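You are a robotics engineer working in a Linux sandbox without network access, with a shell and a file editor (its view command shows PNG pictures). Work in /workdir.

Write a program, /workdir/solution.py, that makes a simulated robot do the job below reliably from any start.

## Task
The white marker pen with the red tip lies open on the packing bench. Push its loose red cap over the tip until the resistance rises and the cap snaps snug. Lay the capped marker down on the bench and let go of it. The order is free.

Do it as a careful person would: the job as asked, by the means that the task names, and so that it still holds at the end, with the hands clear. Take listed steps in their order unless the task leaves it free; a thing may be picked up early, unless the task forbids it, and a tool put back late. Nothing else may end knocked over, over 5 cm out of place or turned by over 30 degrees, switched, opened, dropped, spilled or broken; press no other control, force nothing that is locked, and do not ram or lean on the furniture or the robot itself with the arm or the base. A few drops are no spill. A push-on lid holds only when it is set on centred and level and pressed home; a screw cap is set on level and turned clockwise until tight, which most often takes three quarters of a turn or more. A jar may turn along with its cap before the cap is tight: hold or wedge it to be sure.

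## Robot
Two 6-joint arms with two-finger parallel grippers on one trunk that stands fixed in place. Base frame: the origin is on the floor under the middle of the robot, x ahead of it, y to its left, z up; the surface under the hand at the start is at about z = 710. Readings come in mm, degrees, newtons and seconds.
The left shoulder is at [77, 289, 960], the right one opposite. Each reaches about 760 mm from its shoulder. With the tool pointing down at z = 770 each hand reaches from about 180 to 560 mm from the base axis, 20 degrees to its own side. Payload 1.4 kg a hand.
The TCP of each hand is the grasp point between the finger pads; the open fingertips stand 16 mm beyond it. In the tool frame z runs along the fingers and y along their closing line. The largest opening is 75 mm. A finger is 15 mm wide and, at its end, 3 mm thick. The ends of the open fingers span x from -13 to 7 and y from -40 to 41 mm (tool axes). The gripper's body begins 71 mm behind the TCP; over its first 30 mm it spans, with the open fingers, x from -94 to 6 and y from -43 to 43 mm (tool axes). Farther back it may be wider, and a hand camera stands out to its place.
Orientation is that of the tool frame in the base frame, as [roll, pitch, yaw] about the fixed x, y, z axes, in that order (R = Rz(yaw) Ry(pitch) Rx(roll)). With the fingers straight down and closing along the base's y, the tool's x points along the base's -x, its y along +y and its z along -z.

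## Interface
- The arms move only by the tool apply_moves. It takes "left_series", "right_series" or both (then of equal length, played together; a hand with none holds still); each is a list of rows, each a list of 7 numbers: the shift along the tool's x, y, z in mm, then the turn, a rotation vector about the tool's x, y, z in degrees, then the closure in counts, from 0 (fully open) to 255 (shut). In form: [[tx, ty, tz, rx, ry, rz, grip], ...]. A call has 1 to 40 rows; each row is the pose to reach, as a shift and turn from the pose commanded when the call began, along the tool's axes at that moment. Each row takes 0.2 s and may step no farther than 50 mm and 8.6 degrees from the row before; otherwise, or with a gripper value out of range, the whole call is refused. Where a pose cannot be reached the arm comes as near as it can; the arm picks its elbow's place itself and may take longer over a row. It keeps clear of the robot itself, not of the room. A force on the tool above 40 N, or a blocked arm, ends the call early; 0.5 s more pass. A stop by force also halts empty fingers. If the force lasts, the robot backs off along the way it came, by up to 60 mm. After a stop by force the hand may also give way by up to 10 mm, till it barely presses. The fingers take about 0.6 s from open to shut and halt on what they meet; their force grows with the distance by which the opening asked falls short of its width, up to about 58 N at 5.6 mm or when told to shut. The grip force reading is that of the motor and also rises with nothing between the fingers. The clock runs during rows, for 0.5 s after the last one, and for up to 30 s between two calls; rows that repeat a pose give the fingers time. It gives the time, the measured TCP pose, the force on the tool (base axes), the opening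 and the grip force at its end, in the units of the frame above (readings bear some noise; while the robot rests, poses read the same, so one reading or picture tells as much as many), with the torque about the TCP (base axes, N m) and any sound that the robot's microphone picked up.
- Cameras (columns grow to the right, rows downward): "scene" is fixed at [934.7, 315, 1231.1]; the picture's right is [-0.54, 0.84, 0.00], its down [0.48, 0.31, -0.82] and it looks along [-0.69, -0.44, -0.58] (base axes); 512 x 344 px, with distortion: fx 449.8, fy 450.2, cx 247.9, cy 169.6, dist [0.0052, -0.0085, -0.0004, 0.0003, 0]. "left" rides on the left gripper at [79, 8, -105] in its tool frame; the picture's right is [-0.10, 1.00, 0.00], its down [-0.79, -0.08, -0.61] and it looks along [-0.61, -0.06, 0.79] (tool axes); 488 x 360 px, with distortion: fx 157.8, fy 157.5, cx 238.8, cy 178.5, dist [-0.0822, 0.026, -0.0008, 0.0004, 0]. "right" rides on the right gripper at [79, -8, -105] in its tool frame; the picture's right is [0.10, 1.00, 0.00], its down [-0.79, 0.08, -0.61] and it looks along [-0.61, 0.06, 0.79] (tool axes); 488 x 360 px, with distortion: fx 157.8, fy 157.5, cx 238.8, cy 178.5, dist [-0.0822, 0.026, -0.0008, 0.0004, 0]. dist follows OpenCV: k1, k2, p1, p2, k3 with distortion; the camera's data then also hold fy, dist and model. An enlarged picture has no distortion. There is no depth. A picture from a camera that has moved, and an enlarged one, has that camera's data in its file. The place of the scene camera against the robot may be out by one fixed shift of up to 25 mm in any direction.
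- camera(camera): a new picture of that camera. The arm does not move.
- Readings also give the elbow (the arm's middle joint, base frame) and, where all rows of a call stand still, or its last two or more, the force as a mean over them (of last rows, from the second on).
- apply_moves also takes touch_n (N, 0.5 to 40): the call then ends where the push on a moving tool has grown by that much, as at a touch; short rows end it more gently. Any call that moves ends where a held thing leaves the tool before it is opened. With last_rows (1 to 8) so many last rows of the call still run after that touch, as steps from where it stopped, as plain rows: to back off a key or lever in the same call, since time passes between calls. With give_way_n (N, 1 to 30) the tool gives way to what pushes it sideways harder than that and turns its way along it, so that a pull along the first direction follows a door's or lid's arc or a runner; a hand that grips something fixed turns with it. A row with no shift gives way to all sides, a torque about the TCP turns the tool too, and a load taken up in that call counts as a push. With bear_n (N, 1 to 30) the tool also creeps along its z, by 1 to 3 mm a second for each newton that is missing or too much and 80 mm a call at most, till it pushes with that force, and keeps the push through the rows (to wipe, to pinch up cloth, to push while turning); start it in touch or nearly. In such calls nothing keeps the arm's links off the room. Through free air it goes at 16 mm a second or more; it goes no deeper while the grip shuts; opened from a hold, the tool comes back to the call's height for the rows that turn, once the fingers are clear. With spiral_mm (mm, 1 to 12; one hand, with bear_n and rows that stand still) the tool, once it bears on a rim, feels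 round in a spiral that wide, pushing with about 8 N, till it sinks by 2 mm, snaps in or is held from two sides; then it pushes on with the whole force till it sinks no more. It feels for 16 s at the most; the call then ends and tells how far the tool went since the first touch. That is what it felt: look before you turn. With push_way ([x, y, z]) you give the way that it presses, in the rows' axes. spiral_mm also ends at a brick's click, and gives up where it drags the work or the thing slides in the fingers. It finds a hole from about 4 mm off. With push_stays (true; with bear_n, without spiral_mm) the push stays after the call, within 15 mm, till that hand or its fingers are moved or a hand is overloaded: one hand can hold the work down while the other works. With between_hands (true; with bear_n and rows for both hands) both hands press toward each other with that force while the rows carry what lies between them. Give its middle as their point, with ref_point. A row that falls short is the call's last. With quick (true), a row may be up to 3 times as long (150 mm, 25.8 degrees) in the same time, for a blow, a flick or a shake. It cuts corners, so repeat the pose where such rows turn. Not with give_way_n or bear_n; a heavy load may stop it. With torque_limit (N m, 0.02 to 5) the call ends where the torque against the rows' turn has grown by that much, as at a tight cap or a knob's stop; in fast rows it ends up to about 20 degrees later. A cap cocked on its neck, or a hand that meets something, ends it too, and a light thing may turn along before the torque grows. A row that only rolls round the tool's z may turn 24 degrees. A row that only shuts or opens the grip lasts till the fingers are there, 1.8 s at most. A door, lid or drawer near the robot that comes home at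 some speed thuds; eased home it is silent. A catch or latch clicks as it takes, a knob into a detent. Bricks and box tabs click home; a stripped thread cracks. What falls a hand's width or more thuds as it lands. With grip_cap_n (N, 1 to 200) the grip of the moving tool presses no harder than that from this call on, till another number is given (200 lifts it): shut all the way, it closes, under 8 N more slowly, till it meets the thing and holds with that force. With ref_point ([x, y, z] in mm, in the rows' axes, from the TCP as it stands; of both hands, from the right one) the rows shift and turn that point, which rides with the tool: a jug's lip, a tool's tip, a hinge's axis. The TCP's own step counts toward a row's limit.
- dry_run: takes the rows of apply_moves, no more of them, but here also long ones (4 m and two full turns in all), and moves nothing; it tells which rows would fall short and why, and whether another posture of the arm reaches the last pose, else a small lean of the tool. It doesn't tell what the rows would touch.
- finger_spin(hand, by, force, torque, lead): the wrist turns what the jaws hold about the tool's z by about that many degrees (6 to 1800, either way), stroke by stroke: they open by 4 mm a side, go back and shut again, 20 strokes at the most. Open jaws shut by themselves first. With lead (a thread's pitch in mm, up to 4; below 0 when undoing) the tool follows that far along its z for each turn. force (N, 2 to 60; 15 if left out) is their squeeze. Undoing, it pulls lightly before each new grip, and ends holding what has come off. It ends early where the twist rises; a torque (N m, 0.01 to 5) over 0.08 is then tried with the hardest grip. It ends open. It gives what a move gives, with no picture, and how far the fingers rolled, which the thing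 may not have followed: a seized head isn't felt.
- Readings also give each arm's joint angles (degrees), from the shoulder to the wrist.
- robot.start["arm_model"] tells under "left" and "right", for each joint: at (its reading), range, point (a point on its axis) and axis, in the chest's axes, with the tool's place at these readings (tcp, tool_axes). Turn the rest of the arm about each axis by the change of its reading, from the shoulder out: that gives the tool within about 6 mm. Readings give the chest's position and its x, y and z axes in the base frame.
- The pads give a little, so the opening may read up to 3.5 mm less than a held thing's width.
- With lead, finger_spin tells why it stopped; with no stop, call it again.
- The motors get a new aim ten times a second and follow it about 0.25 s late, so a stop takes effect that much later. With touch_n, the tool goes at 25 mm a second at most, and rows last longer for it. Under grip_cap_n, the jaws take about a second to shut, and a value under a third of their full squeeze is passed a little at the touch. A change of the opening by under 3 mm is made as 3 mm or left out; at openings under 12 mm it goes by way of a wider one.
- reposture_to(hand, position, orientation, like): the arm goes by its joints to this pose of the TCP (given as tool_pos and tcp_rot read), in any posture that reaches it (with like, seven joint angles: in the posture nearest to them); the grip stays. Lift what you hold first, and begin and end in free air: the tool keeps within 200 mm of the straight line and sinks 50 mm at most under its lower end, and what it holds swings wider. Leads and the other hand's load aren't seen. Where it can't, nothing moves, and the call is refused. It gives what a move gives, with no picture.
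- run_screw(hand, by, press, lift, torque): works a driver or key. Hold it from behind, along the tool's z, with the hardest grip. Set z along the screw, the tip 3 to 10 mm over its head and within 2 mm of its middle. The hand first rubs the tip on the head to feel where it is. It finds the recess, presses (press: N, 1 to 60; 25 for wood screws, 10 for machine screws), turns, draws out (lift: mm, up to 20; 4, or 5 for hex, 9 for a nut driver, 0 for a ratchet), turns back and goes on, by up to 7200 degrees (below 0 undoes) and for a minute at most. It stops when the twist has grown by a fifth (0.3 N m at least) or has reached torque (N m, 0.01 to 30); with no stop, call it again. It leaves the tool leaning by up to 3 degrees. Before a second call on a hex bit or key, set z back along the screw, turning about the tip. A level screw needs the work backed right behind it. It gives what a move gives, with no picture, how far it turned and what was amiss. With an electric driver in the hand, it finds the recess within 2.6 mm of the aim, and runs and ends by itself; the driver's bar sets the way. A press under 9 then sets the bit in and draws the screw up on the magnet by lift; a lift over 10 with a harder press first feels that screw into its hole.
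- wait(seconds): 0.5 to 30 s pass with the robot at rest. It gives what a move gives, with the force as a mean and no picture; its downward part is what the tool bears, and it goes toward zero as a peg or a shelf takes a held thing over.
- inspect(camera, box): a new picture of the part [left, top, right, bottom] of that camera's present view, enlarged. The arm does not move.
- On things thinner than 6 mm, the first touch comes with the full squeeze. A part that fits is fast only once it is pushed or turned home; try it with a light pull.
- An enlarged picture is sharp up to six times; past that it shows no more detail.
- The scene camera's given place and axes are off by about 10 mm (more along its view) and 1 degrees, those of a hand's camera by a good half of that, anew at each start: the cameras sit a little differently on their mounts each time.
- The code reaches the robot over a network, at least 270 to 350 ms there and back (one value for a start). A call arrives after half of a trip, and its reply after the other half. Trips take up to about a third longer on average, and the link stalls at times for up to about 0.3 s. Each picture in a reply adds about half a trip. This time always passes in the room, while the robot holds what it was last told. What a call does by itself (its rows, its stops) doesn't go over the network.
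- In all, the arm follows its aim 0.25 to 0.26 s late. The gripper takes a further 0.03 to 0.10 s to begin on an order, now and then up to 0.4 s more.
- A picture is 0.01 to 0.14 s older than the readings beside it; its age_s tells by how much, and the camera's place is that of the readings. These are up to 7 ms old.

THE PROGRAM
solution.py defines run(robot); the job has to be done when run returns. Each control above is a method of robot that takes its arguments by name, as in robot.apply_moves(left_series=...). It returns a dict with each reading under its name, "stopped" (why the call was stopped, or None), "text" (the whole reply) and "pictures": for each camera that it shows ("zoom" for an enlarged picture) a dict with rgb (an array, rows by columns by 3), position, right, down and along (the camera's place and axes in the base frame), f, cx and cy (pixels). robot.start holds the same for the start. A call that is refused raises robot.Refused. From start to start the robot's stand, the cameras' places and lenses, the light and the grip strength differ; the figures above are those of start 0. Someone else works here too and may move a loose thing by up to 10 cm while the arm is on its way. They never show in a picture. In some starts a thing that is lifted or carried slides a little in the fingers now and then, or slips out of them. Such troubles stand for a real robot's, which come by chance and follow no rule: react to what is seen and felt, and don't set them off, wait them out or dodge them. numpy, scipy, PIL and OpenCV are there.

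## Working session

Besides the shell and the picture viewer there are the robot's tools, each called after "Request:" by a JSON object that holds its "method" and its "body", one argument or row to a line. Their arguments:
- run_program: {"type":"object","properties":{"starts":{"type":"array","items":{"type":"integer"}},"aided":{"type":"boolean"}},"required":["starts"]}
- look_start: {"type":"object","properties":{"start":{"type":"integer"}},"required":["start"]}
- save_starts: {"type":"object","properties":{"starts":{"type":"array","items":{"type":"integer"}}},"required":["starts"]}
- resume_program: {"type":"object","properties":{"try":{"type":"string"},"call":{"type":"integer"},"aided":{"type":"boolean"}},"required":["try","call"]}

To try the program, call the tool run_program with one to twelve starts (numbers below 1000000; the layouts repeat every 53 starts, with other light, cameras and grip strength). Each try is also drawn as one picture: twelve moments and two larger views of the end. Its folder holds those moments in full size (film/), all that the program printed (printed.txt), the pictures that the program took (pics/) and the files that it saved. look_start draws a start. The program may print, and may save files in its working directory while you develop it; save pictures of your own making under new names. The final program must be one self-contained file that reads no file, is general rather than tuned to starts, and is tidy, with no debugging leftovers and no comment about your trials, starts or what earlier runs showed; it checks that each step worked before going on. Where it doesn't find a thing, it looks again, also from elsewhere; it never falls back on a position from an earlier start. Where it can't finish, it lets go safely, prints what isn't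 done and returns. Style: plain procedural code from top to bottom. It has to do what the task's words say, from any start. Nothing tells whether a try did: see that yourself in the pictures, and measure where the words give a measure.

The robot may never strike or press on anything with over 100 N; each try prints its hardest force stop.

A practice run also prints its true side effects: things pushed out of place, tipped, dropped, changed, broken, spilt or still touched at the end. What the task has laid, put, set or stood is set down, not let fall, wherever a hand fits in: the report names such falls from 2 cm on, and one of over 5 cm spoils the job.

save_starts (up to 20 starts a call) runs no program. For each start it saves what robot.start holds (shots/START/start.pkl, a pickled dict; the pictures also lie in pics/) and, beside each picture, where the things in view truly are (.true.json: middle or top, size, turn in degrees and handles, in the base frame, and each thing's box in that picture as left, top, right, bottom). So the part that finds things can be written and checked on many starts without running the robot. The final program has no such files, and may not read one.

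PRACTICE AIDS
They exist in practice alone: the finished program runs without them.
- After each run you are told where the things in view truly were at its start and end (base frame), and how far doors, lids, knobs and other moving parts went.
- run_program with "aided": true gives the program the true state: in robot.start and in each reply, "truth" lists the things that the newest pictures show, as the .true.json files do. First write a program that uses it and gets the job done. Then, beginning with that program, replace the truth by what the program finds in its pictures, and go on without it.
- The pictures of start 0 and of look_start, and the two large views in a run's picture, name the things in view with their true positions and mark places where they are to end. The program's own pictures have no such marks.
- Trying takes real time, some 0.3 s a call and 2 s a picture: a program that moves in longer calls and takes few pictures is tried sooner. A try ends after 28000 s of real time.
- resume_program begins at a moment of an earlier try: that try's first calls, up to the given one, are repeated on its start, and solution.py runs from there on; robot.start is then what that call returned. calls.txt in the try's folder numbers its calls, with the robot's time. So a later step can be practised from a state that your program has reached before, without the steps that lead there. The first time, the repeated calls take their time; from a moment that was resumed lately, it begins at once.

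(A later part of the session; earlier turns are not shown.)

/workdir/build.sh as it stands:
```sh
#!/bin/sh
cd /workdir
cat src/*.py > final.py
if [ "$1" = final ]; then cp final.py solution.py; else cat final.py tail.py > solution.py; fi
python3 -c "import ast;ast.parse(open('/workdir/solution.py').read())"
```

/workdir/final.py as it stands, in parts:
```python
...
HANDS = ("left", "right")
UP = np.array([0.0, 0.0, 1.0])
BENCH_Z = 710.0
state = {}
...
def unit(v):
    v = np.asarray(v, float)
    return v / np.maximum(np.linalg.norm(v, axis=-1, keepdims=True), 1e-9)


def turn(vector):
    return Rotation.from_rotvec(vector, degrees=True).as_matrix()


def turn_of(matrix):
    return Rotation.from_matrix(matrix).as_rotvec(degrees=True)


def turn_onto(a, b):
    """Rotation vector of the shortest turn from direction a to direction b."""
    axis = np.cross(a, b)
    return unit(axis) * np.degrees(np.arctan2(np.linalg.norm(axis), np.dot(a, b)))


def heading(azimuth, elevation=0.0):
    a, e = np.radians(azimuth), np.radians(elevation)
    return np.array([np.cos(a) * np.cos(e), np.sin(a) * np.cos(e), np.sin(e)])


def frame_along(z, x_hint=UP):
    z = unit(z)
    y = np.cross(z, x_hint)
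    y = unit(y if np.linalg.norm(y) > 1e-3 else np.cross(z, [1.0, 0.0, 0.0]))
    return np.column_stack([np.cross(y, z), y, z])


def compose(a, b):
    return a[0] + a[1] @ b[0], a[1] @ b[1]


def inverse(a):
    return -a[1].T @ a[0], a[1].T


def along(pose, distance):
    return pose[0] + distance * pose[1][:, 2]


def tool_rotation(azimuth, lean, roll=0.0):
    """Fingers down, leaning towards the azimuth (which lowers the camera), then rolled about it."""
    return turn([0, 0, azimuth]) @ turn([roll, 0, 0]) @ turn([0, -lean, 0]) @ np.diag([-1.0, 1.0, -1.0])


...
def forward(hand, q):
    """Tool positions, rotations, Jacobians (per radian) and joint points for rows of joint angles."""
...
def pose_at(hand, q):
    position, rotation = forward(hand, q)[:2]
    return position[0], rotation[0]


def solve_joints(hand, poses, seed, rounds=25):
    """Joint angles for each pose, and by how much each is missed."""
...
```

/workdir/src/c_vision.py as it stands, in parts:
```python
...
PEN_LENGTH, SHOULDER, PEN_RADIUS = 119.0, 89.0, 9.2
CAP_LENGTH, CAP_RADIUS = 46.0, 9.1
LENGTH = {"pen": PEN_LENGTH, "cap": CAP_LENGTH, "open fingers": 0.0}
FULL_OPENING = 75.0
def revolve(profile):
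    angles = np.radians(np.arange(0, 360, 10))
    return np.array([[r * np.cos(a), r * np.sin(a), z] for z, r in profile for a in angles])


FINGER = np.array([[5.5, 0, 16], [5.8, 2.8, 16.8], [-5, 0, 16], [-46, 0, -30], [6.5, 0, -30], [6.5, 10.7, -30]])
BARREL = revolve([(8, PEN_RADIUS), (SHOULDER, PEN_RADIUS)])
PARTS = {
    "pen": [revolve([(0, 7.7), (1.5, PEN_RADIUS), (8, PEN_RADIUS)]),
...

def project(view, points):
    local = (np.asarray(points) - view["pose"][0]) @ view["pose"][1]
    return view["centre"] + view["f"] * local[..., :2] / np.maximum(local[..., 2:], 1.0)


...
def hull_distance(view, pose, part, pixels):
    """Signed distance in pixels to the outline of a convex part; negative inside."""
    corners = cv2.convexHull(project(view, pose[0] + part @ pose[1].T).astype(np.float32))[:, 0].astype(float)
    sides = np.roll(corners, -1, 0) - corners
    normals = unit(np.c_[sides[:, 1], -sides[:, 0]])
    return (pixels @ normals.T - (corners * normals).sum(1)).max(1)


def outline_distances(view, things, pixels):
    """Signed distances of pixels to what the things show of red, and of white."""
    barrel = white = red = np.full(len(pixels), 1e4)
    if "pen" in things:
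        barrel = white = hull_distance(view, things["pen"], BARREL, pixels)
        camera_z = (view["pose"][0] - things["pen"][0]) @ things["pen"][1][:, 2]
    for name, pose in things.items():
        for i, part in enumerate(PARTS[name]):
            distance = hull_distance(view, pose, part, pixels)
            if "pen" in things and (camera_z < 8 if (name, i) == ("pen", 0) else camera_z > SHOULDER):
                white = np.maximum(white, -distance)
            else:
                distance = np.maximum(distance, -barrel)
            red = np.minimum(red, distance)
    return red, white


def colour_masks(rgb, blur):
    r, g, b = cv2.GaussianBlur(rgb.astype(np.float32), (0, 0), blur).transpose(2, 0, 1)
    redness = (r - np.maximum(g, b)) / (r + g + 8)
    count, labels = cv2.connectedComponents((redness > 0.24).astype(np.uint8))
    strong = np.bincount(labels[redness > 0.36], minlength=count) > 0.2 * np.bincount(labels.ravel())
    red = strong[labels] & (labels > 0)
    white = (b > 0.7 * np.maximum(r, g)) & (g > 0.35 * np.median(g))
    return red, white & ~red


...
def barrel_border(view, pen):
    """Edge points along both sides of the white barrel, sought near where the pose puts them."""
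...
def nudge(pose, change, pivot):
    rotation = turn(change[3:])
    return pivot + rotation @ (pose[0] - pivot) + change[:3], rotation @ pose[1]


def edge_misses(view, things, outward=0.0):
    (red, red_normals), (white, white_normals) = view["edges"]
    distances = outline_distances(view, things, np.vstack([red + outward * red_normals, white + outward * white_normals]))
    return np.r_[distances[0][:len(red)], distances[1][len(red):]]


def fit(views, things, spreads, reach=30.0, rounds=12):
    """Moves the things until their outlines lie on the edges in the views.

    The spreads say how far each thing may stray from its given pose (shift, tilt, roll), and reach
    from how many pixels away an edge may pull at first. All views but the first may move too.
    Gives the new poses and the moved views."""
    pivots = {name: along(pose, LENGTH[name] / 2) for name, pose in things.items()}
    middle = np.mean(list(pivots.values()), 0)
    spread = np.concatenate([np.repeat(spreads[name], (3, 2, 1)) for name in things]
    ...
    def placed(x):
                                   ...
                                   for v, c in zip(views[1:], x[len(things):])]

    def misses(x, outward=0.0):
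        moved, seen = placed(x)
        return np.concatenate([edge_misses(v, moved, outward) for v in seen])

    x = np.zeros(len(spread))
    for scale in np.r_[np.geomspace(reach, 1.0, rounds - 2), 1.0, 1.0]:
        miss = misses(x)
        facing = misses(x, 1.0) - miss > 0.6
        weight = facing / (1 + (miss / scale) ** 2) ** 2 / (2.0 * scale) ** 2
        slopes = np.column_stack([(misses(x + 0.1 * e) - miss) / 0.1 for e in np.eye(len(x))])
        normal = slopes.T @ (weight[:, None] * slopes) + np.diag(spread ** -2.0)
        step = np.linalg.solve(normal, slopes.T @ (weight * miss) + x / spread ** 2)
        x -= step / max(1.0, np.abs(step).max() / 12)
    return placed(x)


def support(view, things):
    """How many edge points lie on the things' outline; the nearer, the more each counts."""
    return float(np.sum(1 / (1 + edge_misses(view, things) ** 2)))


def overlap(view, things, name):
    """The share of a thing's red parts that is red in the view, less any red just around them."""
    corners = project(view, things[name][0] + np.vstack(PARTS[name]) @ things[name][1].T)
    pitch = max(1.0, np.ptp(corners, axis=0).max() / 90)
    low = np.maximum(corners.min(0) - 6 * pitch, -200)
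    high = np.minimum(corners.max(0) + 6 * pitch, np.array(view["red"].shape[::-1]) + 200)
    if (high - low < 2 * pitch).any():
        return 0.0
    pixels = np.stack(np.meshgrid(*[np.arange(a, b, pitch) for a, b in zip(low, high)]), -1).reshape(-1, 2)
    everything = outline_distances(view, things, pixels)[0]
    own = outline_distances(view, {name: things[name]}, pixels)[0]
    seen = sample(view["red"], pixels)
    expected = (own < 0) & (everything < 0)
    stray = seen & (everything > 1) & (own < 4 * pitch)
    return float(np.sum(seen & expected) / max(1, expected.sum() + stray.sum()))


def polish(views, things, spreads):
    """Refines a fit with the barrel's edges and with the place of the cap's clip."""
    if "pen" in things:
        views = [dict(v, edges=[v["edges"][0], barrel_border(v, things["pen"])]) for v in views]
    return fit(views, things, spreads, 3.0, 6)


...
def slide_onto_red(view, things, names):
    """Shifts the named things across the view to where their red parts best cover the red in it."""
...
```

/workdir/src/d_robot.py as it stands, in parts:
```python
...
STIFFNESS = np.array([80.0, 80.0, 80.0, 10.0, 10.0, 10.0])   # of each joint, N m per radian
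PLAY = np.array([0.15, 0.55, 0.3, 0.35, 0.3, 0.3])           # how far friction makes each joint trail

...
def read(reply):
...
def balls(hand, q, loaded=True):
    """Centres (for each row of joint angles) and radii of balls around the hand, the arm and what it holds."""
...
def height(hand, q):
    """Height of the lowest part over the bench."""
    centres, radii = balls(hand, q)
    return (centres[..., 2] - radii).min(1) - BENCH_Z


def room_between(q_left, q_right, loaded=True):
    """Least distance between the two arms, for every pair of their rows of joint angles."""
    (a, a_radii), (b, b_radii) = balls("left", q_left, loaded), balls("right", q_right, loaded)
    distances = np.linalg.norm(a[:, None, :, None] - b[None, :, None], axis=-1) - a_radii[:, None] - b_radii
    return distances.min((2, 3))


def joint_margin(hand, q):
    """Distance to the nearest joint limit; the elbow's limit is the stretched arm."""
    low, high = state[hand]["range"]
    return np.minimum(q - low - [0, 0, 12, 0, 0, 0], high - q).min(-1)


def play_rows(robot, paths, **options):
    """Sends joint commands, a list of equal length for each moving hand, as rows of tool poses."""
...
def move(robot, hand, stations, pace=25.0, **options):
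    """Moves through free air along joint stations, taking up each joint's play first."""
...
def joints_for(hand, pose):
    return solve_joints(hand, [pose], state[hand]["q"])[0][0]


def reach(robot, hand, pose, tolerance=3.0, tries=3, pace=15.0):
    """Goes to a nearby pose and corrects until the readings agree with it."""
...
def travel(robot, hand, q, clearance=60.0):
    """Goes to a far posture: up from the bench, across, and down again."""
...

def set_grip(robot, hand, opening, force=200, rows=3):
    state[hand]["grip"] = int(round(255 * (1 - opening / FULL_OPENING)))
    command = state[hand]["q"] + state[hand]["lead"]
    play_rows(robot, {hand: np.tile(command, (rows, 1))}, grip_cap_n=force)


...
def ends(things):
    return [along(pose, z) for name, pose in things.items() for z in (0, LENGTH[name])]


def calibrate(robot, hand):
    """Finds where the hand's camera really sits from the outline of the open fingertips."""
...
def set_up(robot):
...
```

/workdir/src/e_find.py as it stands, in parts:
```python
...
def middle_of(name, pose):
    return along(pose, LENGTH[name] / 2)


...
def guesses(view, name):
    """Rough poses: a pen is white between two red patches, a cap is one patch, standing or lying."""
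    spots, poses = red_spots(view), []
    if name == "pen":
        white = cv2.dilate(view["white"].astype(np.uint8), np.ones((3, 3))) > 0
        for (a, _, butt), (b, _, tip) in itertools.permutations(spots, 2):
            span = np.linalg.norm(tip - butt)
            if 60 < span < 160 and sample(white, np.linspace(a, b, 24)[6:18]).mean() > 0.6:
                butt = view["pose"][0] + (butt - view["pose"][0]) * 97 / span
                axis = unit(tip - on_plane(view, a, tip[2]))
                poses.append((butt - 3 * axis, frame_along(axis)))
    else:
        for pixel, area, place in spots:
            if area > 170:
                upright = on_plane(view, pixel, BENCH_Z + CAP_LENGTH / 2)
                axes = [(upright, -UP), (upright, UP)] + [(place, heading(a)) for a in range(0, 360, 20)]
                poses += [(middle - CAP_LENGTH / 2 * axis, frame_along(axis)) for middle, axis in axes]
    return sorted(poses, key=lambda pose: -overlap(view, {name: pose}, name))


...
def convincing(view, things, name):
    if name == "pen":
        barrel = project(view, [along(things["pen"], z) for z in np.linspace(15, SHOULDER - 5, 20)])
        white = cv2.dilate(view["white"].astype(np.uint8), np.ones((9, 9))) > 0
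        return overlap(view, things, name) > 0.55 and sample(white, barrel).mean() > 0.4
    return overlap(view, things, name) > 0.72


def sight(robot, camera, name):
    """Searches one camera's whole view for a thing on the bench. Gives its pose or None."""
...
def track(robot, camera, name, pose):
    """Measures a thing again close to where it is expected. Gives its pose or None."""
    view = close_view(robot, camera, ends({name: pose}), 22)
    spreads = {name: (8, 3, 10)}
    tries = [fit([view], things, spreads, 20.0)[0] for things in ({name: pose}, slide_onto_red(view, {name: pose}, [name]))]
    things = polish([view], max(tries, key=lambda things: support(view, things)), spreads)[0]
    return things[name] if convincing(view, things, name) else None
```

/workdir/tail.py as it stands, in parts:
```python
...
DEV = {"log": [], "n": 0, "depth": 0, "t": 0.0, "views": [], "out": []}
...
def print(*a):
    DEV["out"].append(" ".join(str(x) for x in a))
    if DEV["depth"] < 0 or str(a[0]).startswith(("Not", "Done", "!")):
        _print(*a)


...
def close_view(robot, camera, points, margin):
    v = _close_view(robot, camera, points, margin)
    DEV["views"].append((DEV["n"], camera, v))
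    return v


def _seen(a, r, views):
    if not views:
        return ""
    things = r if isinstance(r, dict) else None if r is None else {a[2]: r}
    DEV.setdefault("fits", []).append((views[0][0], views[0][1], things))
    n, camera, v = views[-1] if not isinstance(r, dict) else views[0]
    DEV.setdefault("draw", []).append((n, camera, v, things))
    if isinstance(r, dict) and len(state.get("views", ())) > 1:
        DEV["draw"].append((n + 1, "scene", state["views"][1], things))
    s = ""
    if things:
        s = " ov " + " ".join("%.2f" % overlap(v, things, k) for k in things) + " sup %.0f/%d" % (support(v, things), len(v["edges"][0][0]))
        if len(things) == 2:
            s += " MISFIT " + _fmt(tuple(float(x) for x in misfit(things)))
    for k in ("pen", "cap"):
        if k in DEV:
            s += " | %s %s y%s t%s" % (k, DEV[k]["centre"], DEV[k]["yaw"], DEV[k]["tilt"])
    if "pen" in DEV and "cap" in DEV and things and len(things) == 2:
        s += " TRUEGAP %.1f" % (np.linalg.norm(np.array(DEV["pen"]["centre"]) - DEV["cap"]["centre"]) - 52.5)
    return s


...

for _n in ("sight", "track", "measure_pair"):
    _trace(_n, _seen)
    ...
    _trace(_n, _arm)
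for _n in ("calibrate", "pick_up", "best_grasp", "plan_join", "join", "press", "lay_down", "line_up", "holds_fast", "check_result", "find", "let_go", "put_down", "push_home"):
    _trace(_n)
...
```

```bash
cd /workdir && python3 - <<'E'
s=open('src/c_vision.py').read()
def rep(a,b,cnt=1):
    global s
    assert s.count(a)>=1,a
    s=s.replace(a,b)
rep('''LENGTH = {"pen": PEN_LENGTH, "cap": CAP_LENGTH, "open fingers": 0.0}''','''LENGTH = {"pen": PEN_LENGTH, "cap": CAP_LENGTH, "capped pen": SHOULDER + CAP_LENGTH, "open fingers": 0.0}''')
a=s.index('PARTS = {'); b=s.index('def project')
s=s[:a]+'''BUTT = revolve([(0, 7.7), (1.5, PEN_RADIUS), (8, PEN_RADIUS)])
CAP_END = revolve([(0, 7.5)])
CAP_BODY = revolve([(0, 7.5), (3, 8.5), (6, CAP_RADIUS), (CAP_LENGTH, CAP_RADIUS)])
PARTS = {
    "pen": [BUTT, revolve([(SHOULDER, 6.35), (102.5, 6.35), (111, 3.7)]),
            revolve([(111, 2.0), (116, 2.0), (PEN_LENGTH, 0.6)])],
    "cap": [CAP_BODY, np.array(list(itertools.product((8, 11.5), (-2.5, 2.5), (4.5, 37))))],
    "capped pen": [BUTT, [0, 0, SHOULDER + CAP_LENGTH] - CAP_BODY],
    "open fingers": [(FINGER + [0, FULL_OPENING / 2, 0]) * [1, side, 1] for side in (-1, 1)]}


def barrel_of(things):
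    return things.get("pen", things.get("capped pen"))


'''+s[b:]
a=s.index('def outline_distances'); b=s.index('def colour_masks')
s=s[:a]+'''def outline_distances(view, things, pixels):
    """Signed distances of pixels to what the things show of red, and of white."""
    barrel = white = red = np.full(len(pixels), 1e4)
    pen = barrel_of(things)
    if pen is not None:
        barrel = white = hull_distance(view, pen, BARREL, pixels)
        camera_z = (view["pose"][0] - pen[0]) @ pen[1][:, 2]
    for name, pose in things.items():
        for part in PARTS[name]:
            distance = hull_distance(view, pose, part, pixels)
            if pen is not None and (camera_z < 8 if part is BUTT else camera_z > SHOULDER):
                white = np.maximum(white, -distance)
            else:
                distance = np.maximum(distance, -barrel)
            red = np.minimum(red, distance)
    return red, white


'''+s[b:]
a=s.index('def edge_misses'); b=s.index('def fit(')
s=s[:a]+'''def edge_misses(view, things):
    """How far each edge point is off the outline, and whether it faces the same way as the outline."""
    (red, red_normals), (white, white_normals) = view["edges"]
    points, normals = np.vstack([red, white]), np.vstack([red_normals, white_normals])
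    pixels = np.vstack([points, points + normals])
    is_red = np.arange(len(points)) < len(red)
    miss, ahead = np.where(is_red, *np.reshape(outline_distances(view, things, pixels), (2, 2, -1)))
    cap = things.get("cap")
    if cap is not None and (view["pose"][0] - cap[0]) @ cap[1][:, 2] < 0:
        # The glossy end of the cap often mirrors grey, so the red may stop at its rim.
        rim, rim_ahead = -hull_distance(view, cap, CAP_END, pixels).reshape(2, -1)
        at_rim = is_red & (rim_ahead - rim > 0.6) & ((np.abs(rim) < np.abs(miss)) | (ahead - miss < 0.6))
        miss, ahead = np.where(at_rim, [rim, rim_ahead], [miss, ahead])
    return miss, ahead - miss > 0.6


'''+s[b:]
rep('''    def misses(x, outward=0.0):
        moved, seen = placed(x)
        return np.concatenate([edge_misses(v, moved, outward) for v in seen])
''','''    def misses(x):
        moved, seen = placed(x)
        return np.concatenate([edge_misses(v, moved) for v in seen], 1)
''')
rep('''        miss = misses(x)
        facing = misses(x, 1.0) - miss > 0.6
''','''        miss, facing = misses(x)
''')
rep('''        slopes = np.column_stack([(misses(x + 0.1 * e) - miss) / 0.1 for e in np.eye(len(x))])
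''','''        slopes = np.column_stack([(misses(x + 0.1 * e)[0] - miss) / 0.1 for e in np.eye(len(x))])
        weight *= np.abs(slopes).max(1) < 20
''')
rep('''    return float(np.sum(1 / (1 + edge_misses(view, things) ** 2)))''','''    miss, facing = edge_misses(view, things)
    return float(np.sum(facing / (1 + miss ** 2)))''')
rep('''def overlap(view, things, name):''','''def overlap(view, things, name, first_part=0):''')
rep('''    corners = project(view, things[name][0] + np.vstack(PARTS[name]) @ things[name][1].T)''','''    pose, parts = things[name], PARTS[name][first_part:]
    corners = project(view, pose[0] + np.vstack(parts) @ pose[1].T)''')
rep('''    own = outline_distances(view, {name: things[name]}, pixels)[0]''','''    own = np.min([hull_distance(view, pose, part, pixels) for part in parts], 0)''')
rep('''    """Refines a fit with the barrel's edges and with the place of the cap's clip."""
    if "pen" in things:
        views = [dict(v, edges=[v["edges"][0], barrel_border(v, things["pen"])]) for v in views]''','''    """Refines a close fit, now with the edges of the white barrel too."""
    if barrel_of(things) is not None:
        views = [dict(v, edges=[v["edges"][0], barrel_border(v, barrel_of(things))]) for v in views]''')
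open('src/c_vision.py','w').write(s)

s=open('src/d_robot.py').read()
rep('PLAY = np.array([0.15, 0.55, 0.3, 0.35, 0.3, 0.3]) ','PLAY = np.array([0.15, 0.65, 0.3, 0.3, 0.35, 0.3]) ')
rep('''    """Height of the lowest part over the bench."""
    centres, radii = balls(hand, q)
    return (centres[..., 2] - radii).min(1) - BENCH_Z''','''    """Height of the lowest part over the bench, or over the goods that line its right side."""
    centres, radii = balls(hand, q)
    goods = np.clip(2 * (radii - 230 - centres[..., 1]), 0, 90)
    return (centres[..., 2] - radii - goods).min(1) - BENCH_Z''')
rep('''def set_grip(robot, hand, opening, force=200, rows=3):
    state[hand]["grip"] = int(round(255 * (1 - opening / FULL_OPENING)))
''','''def closure(opening):
    return int(round(255 * (1 - opening / FULL_OPENING)))


def set_grip(robot, hand, opening, force=200, rows=3):
    state[hand]["grip"] = closure(opening)
''')
open('src/d_robot.py','w').write(s)

s=open('src/e_find.py').read()
rep('''    if name == "pen":
        white = cv2''','''    if name != "cap":
        white = cv2''')
rep('(butt - view["pose"][0]) * 97 / span','(butt - view["pose"][0]) * (97 if name == "pen" else 108) / span')
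rep('''    if name == "pen":
        barrel = project(view, [along(things["pen"], z)''','''    if name != "cap":
        barrel = project(view, [along(things[name], z)''')
rep('return overlap(view, things, name) > 0.55 and sample','return min(overlap(view, things, name, part) for part in (0, 1)) > 0.45 and sample')
open('src/e_find.py','w').write(s)
E
cat > src/f_pick.py <<'E'


# ---------------------------------------------------------------- picking up and putting down

HOLDER = {"pen": "left", "capped pen": "left", "cap": "right"}
SIDE = {"left": 1, "right": -1}
SQUEEZE = {"pen": 200, "capped pen": 200, "cap": 40}
GRIP_AT = {"pen": 48.0, "capped pen": 55.0, "cap": 14.0}
HOME = np.array([25.0, 50.0, 90.0, 0.0, 90.0, 0.0])
OPENING = 54.0


def posture(hand, pose):
    return solve_joints(hand, [pose], HOME, 40)[0][0]


def above(pose, rise):
    return pose[0] + rise * UP, pose[1]


def park(robot, hand):
    """Takes the hand aside; it stays low over the bench if it holds something."""
    x, y, z = (400, 130, 70) if state[hand]["holds"] else (300, 270, 220)
    q = posture(hand, (np.array([x, y * SIDE[hand], BENCH_Z + z]), tool_rotation(-20 * SIDE[hand], 20)))
    return np.abs(q - state[hand]["q"]).max() < 4 or travel(robot, hand, q, 35 if state[hand]["holds"] else 70)


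def stands(pose):
    return bool(abs(pose[1][2, 2]) > 0.7)


def grasps(name, pose):
    """Tool poses that would grip the thing, each with a cost."""
    axis, options = pose[1][:, 2], []
    if stands(pose):
        level = turn(turn_onto(UP * np.sign(axis[2]), axis))
        point = middle_of(name, pose) + 9 * level @ UP
        for azimuth, lean in itertools.product(range(-40, 121, 10), (15, 22, 30, 38)):
            rotation = level @ tool_rotation(azimuth, lean)
            on_clip = abs(rotation[:, 1] @ pose[1][:, 0])
            cost = ((lean - 22) / 8) ** 2 + ((azimuth - 35) / 40) ** 2 + 6 * max(0, on_clip - 0.5)
            options.append(((point - rotation @ [-3, 0, 0], rotation), cost))
        return options
    level = turn(turn_onto(unit(axis * [1, 1, 0]), axis))
    forwards = np.degrees(np.arctan2(axis[1], axis[0]))
    for skew, lean, roll in itertools.product(range(-40, 41, 5), (46, 38, 30), (-12, -6, 0, 6, 12)):
        rotation = level @ tool_rotation(forwards + skew, lean, roll)
        sink = PEN_RADIUS - OPENING / 2 * abs(np.sin(np.radians(roll))) * 0.7
        point = along(pose, GRIP_AT[name]) - sink * level @ UP
        cost = (skew / 15) ** 2 + (roll / 6) ** 2 + ((lean - 46) / 8) ** 2
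        options.append(((point - rotation @ [5.5, 0, 16], rotation), cost))
    return options


def best_grasp(hand, name, pose, like=None):
    """The best reachable grasp, close to an earlier choice if one is given; None if there is none."""
    poses, costs = zip(*grasps(name, pose))
    q, miss = solve_joints(hand, poses, HOME, 40)
    margin = joint_margin(hand, q)
    costs = np.array(costs) + (np.maximum(0, 42 - margin) / 9) ** 2 + 1e4 * ((miss > 1) | (margin < 8))
    if like is not None:
        costs += [(np.linalg.norm(turn_of(rotation @ like[1].T)) / 5) ** 2 for _, rotation in poses]
    return poses[costs.argmin()] if costs.min() < 1e4 else None


def find(robot, name):
    """Looks for a thing with every camera, then again with a free hand over other parts of the bench."""
    for camera in ("scene", *HANDS):
        pose = sight(robot, camera, name)
        if pose is not None:
            return pose
    hand = HOLDER[name]
    for x, y in ((400, 60), (520, 60), (300, 0), None or (300, 270)):
        travel(robot, hand, posture(hand, (np.array([x, y * SIDE[hand], BENCH_Z + 200]), tool_rotation(0, 25))))
        for camera in (hand, "scene"):
            pose = sight(robot, camera, name)
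            if pose is not None:
                return pose
    return None


def gripping(hand):
    """Whether the fingers are shut on something as thick as the marker; if not, the hand holds nothing."""
    if not 13 < state[hand]["width"] < 23:
        state[hand]["holds"] = {}
    return 13 < state[hand]["width"] < 23


def approach(robot, hand, name, pose):
    """Comes down on the thing, measuring it on the way. Gives its last pose and the grasp, or None."""
    for _ in range(4):
        grasp = best_grasp(hand, name, pose)
        if grasp is None:
            return None
        state[hand]["grip"] = closure(OPENING)
        travel(robot, hand, posture(hand, above(grasp, 110)), 70)
        expected, pose = pose, sight(robot, hand, name)
        if pose is None:
            return None
        if np.linalg.norm((middle_of(name, pose) - middle_of(name, expected))[:2]) < 55:
            break
    grasp = best_grasp(hand, name, pose)
    for rise in (55, 25) + (0,) * stands(pose):
        if grasp is None or not reach(robot, hand, above(grasp, rise), 4.0, 2):
            return None
        pose = track(robot, hand, name, pose)
        if pose is None:
            return None
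        grasp = best_grasp(hand, name, pose, grasp)
    return (pose, grasp) if grasp is not None and reach(robot, hand, grasp, 2.5, 2, 8) else None


def pick_up(robot, name):
    hand = HOLDER[name]
    arm = state[hand]
    pose = find(robot, name)
    found = approach(robot, hand, name, pose) if pose is not None else None
    if found is None:
        return False
    pose, grasp = found
    set_grip(robot, hand, 0, SQUEEZE[name], 8)
    if not gripping(hand):
        release(robot, hand)
        return False
    position, rotation = compose(inverse(arm["pose"]), pose)
    axis = unit(rotation[:, 2] * [1, 0, 1])
    between_fingers = (position + GRIP_AT[name] * rotation[:, 2]) * [1, 0, 1]
    arm["holds"] = {name: (between_fingers - GRIP_AT[name] * axis, frame_along(axis, rotation[:, 0]))}
    arm["picked at"] = arm["pose"]
    reach(robot, hand, above(arm["pose"], 30), 10)
    return gripping(hand)


def release(robot, hand):
    """Opens the fingers and lifts the hand clear."""
    set_grip(robot, hand, 42, rows=5)
    state[hand]["holds"] = {}
    return reach(robot, hand, above(state[hand]["pose"], 70), 20)


def put_back(robot, hand):
    """Sets down what the hand holds where it was picked up. Tells whether it was held to the end."""
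    spot = state[hand]["picked at"]
    travel(robot, hand, posture(hand, above(spot, 22)), 20)
    if gripping(hand):
        reach(robot, hand, above(spot, 1), 3.0, 3, 5)
    was_held = gripping(hand)
    release(robot, hand)
    return was_held
E
sed -i 's/(300, 0), None or (300, 270))/(300, 0), (300, 270))/' src/f_pick.py
cat > src/g_join.py <<'E'


# ---------------------------------------------------------------- putting the cap on

def held(name):
    arm = state[HOLDER[name]]
    return compose(arm["pose"], arm["holds"][name])


def both_held():
    return all([gripping(hand) for hand in HANDS])


def joint_torques(hand, q, point, direction):
    """Torques (N m) with which the joints push at the point with 1 N."""
    tcp, _, jacobian, _ = forward(hand, q)
    wrench = np.c_[np.tile(direction, (len(tcp), 1)), np.cross(point - tcp, direction)]
    return np.einsum("nij,ni->nj", jacobian, wrench) / 1000


def join_postures(name, point, direction):
    """Joint angles, and their costs, that hold the thing's joining end at the point, rolled in every way."""
    hand = HOLDER[name]
    to_tool = inverse(state[hand]["holds"][name])
    origin = point - direction * (SHOULDER if name == "pen" else CAP_LENGTH)
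    poses = [compose((origin, frame_along(direction) @ turn([0, 0, roll])), to_tool) for roll in range(0, 360, 12)]
    q, miss = solve_joints(hand, poses, HOME, 30)
    margin, clearance = joint_margin(hand, q), height(hand, q)
    lever = np.linalg.norm(joint_torques(hand, q, point, direction)[:, 3:], axis=1)
    cost = (lever / 0.1) ** 2 + 1e4 * (miss > 1)
    if name == "cap":
        drawn_back = solve_joints(hand, [(p - 100 * direction, r) for p, r in poses], HOME, 30)[0]
        margin = np.minimum(margin, joint_margin(hand, drawn_back) + 10)
        clearance = np.minimum(clearance, height(hand, drawn_back) + 10)
        camera_side = unit(np.cross(direction, [rotation[:, 0] for _, rotation in poses]))
        scene_side = unit(np.cross(direction, state["scene"]["pose"][0] - point))
        cost += 1 - np.array([rotation[2, 0] for _, rotation in poses]) + (camera_side @ scene_side) ** 4
    return q, cost + (np.maximum(0, 40 - margin) / 12) ** 2 + (np.maximum(0, 40 - clearance) / 10) ** 2


def plan_join():
    """Joint angles of both arms with the cap home: clear of everything and with little load on the wrists."""
    best = 1e4, None
    for x, rise, azimuth, elevation in itertools.product((410, 470), (70, 100), (-110, -90, -70, -50), (-15, 0, 15)):
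        point, axis = np.array([x, 20, BENCH_Z + rise]), heading(azimuth, elevation)
        (q_left, left_cost), (q_right, right_cost) = join_postures("pen", point, axis), join_postures("cap", point, -axis)
        crowding = np.maximum(0, 25 - room_between(q_left, q_right, False)) / 4
        cost = left_cost[:, None] + right_cost + crowding ** 2 + rise / 40
        i, j = np.unravel_index(cost.argmin(), cost.shape)
        if cost[i, j] < best[0]:
            best = cost[i, j], {"left": q_left[i], "right": q_right[j]}
    return best[1]


def backed_off(q, gap):
    """Joint angles of the right arm with the cap drawn back along its axis."""
    position, rotation = pose_at("right", q)
    axis = rotation @ state["right"]["holds"]["cap"][1][:, 2]
    return solve_joints("right", [(position - gap * axis, rotation)], q)[0][0]


def expected_pair():
    """Pen and cap by the readings, in the frame in which the right hand's camera measures."""
    return {"pen": compose(state["between hands"], held("pen")), "cap": held("cap")}


def pair_views(robot, things, cameras, margin):
    front = [along(things["pen"], 55), along(things["pen"], PEN_LENGTH), *ends({"cap": things["cap"]})]
    return [close_view(robot, camera, front, margin * (1 + (camera == "scene"))) for camera in cameras]


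def fit_pair(views, things, spreads, reach):
    """Fits pen and cap in all views; the scene camera is tried where it was and where the red puts it."""
    starts = [views]
    for names in (["cap"], ["pen", "cap"])[:2 * len(views) - 2]:
        shift = slide_onto_red(views[1], things, names)["cap"][0] - things["cap"][0]
        starts.append([views[0], dict(views[1], pose=(views[1]["pose"][0] - shift, views[1]["pose"][1]))])
    fits = [fit(start, things, spreads, reach, 9)[::-1] for start in starts]
    return max((polish(*one, spreads) for one in fits), key=total_support)


def total_support(fitted):
    things, views = fitted
    return sum(support(view, things) for view in views)


def remember(things, views):
    if len(views) == 1:
        pen = expected_pair()["pen"]
        things["pen"] = pen[0] + along(things["pen"], 105) - along(pen, 105), pen[1]
    else:
        state["scene"]["pose"] = views[1]["pose"]
    state["views"] = views
    state["between hands"] = compose(things["pen"], inverse(held("pen")))
    state["right"]["holds"]["cap"] = compose(inverse(state["right"]["pose"]), things["cap"])
    return things


def search_pair(robot):
    """Finds the pen's tip in front of the cap, even if the pen has tilted in the fingers."""
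    things = expected_pair()
    views = pair_views(robot, things, ("right", "scene"), 28)
    spreads, (position, rotation), fits = {"pen": (10, 4, 0.1), "cap": (2, 3, 15)}, state["left"]["pose"], []
    for tilt in (0, -18, 18):
        start = dict(things, pen=nudge(things["pen"], np.r_[0, 0, 0, tilt * rotation[:, 1]], position))
        start = fit(views[:1], slide_onto_red(views[0], start, ["pen"]), dict(spreads, pen=(10, 1, 0.1)), 20.0)[0]
        fits.append(fit_pair(views, start, spreads, 16.0))
    things, views = max(fits, key=total_support)
    if overlap(views[0], things, "pen", 1) < 0.55 or overlap(views[0], things, "cap") < 0.5:
        return None
    scene_sees_both = overlap(views[1], things, "pen", 1) > 0.55 and overlap(views[1], things, "cap") > 0.25
    state["cameras"] = ("right", "scene")[:1 + scene_sees_both]
    return remember(things, views[:1 + scene_sees_both])


def measure_pair(robot, from_gap=None):
    """Measures pen and cap close to where they are expected, or starting from the cap on the pen at a gap."""
    things = expected_pair()
    if from_gap is not None:
        axis = -things["cap"][1][:, 2]
        things["pen"] = along(things["cap"], CAP_LENGTH + from_gap + SHOULDER), frame_along(axis, things["pen"][1][:, 0])
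    views = pair_views(robot, things, state["cameras"], 16)
    return remember(*fit_pair(views, things, {"pen": (3, 2, 0.1), "cap": (1.5, 1.5, 5)}, 10.0))


def misfit(things):
    """Gap from the pen's shoulder to the cap's mouth, sideways miss at the tip, and angle between the two."""
    mouth = compose(inverse(things["pen"]), (along(things["cap"], CAP_LENGTH), things["cap"][1]))
    gap, axis = mouth[0][2] - SHOULDER, -mouth[1][:, 2]
    aside = mouth[0][:2] - axis[:2] * max(0.0, gap - (PEN_LENGTH - SHOULDER))
    return gap, np.linalg.norm(aside), np.linalg.norm(turn_onto(axis, UP))


def in_line(things, gap):
    """Pose of the right hand that puts the cap on the pen's axis at that gap."""
    rotation = turn(turn_onto(things["cap"][1][:, 2], -things["pen"][1][:, 2])) @ things["cap"][1]
    cap = along(things["pen"], SHOULDER + gap + CAP_LENGTH), rotation
    return compose(cap, inverse(state["right"]["holds"]["cap"]))


def face_each_other(robot):
    """Brings pen and cap face to face, a little apart. Gives their measured poses or None."""
    plan = plan_join()
    if plan is None:
        return None
    travel(robot, "right", backed_off(plan["right"], 100), 35)
    if not both_held() or not travel(robot, "left", plan["left"], 30) or not both_held():
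        return None
    move(robot, "right", [backed_off(plan["right"], 68)], 15)
    state["between hands"] = np.zeros(3), np.eye(3)
    return search_pair(robot) if both_held() else None


def thread_on(robot, things):
    """Steers the cap over the tip until only a short stretch of the neck is left. Gives the poses or None."""
    for _ in range(10):
        gap, aside, angle = misfit(things)
        if gap < 16 and aside < 3:
            return things
        if gap < 28:
            goal = 10 if aside < 3.5 else 45
        else:
            goal = 50 if gap > 58 or aside > 9 or angle > 6 else 20 if gap < 44 and aside < 2.3 and angle < 3.5 else 38
        if not reach(robot, "right", in_line(things, goal), 1.5, 2 if goal > 30 else 1, 8) or not both_held():
            return None
        things = measure_pair(robot)
        if goal > 30 and overlap(state["views"][0], things, "pen", 1) < 0.6:
            things = search_pair(robot)
            if things is None:
                return None
    return None


def push_home(robot, things, strongest):
    """Presses the cap home and tries it with a light pull. Tells whether it holds.

    The joints are soft, so each is sent ahead by as much as the push will bend it back."""
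    rest = {"left": state["left"]["q"], "right": joints_for("right", in_line(things, 0))}
    pushes = {"left": (along(held("pen"), SHOULDER), held("pen")[1][:, 2]),
              "right": (along(things["pen"], SHOULDER), -things["pen"][1][:, 2])}
    bend = {hand: np.degrees(joint_torques(hand, rest[hand], *pushes[hand])[0] / STIFFNESS) for hand in HANDS}

    def push(force, rows):
        paths = {hand: np.linspace(state[hand]["q"] + state[hand]["lead"], rest[hand] + force * bend[hand], rows + 1)
                 for hand in HANDS}
        went = play_rows(robot, {hand: np.vstack([path[1:], path[-1]]) for hand, path in paths.items()})
        strayed = max(np.linalg.norm(state[hand]["pose"][0] - pose_at(hand, rest[hand])[0]) for hand in HANDS)
        print("push", force, "strayed", strayed, [state[h]["force"] for h in HANDS])
        return went and both_held() and strayed < 22

    pressed = all(push(force, 5) for force in np.linspace(0, strongest, 4)[1:])
    fast = push(0, 10) and pressed and push(-4, 3) and misfit(measure_pair(robot, 4))[0] < 2.5
    return push(0, 3) and fast


def join(robot):
    """Puts the cap on; the left hand then holds the capped pen and the right hand is clear."""
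    things = face_each_other(robot)
    for strongest in (22, 28, 32):
        things = things and thread_on(robot, things)
        if things is None:
            break
        if push_home(robot, things, strongest):
            set_grip(robot, "right", 42, rows=5)
            state["right"]["holds"], state["left"]["holds"] = {}, {"capped pen": state["left"]["holds"]["pen"]}
            reach(robot, "right", (along(state["right"]["pose"], -60), state["right"]["pose"][1]), 20)
            return True
        things = measure_pair(robot) if both_held() else None
    if state["right"]["holds"]:
        move(robot, "right", [backed_off(state["right"]["q"], 60)], 10)
    return False
E
cat > src/h_run.py <<'E'


# ---------------------------------------------------------------- the job

def run(robot):
    set_up(robot)
    for hand in HANDS:
        calibrate(robot, hand)
    capped = False
    for _ in range(12):
        if capped:
            park(robot, "right")
            laid = gripping("left") and put_back(robot, "left")
            park(robot, "left")
            if laid and find(robot, "capped pen") is not None:
                print("Done.")
                return
            print("Not laid")
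            if not pick_up(robot, "capped pen"):
                break
        elif not gripping("right"):
            if gripping("left"):
                park(robot, "right")
                put_back(robot, "left")
            park(robot, "left")
            if not pick_up(robot, "cap"):
                print("! cap not picked")
                park(robot, "right")
        elif not gripping("left"):
            park(robot, "right")
            if gripping("right") and not pick_up(robot, "pen"):
                print("! pen not picked")
                park(robot, "left")
        else:
            capped = join(robot)
            if not capped:
                print("! not joined")
    print("Not done.")
E
python3 - <<'E'
s=open('/workdir/tail.py').read()
s=s.replace('for _n in ("sight", "track", "measure_pair"):','for _n in ("sight", "track", "measure_pair", "search_pair"):')
s=s.replace('"join", "press", "lay_down", "line_up", "holds_fast", "check_result", "find", "let_go", "put_down", "push_home"','"join", "put_back", "let_go", "push_home", "thread_on", "rearrange"')
s=s.replace('"pick_up", "best_grasp",','"pick_up",')
s=s.replace('''    things = r if isinstance(r, dict) else None if r is None else {a[2]: r}''','''    things = r if isinstance(r, dict) else None if r is None else {a[2]: r}
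    if r is None and len(a) < 3:
        DEV.setdefault("draw", []).extend((n, c, v, None) for n, c, v in views)
        return ""''')
open('/workdir/tail.py','w').write(s)
E
./build.sh
```

```text
(no output)
```

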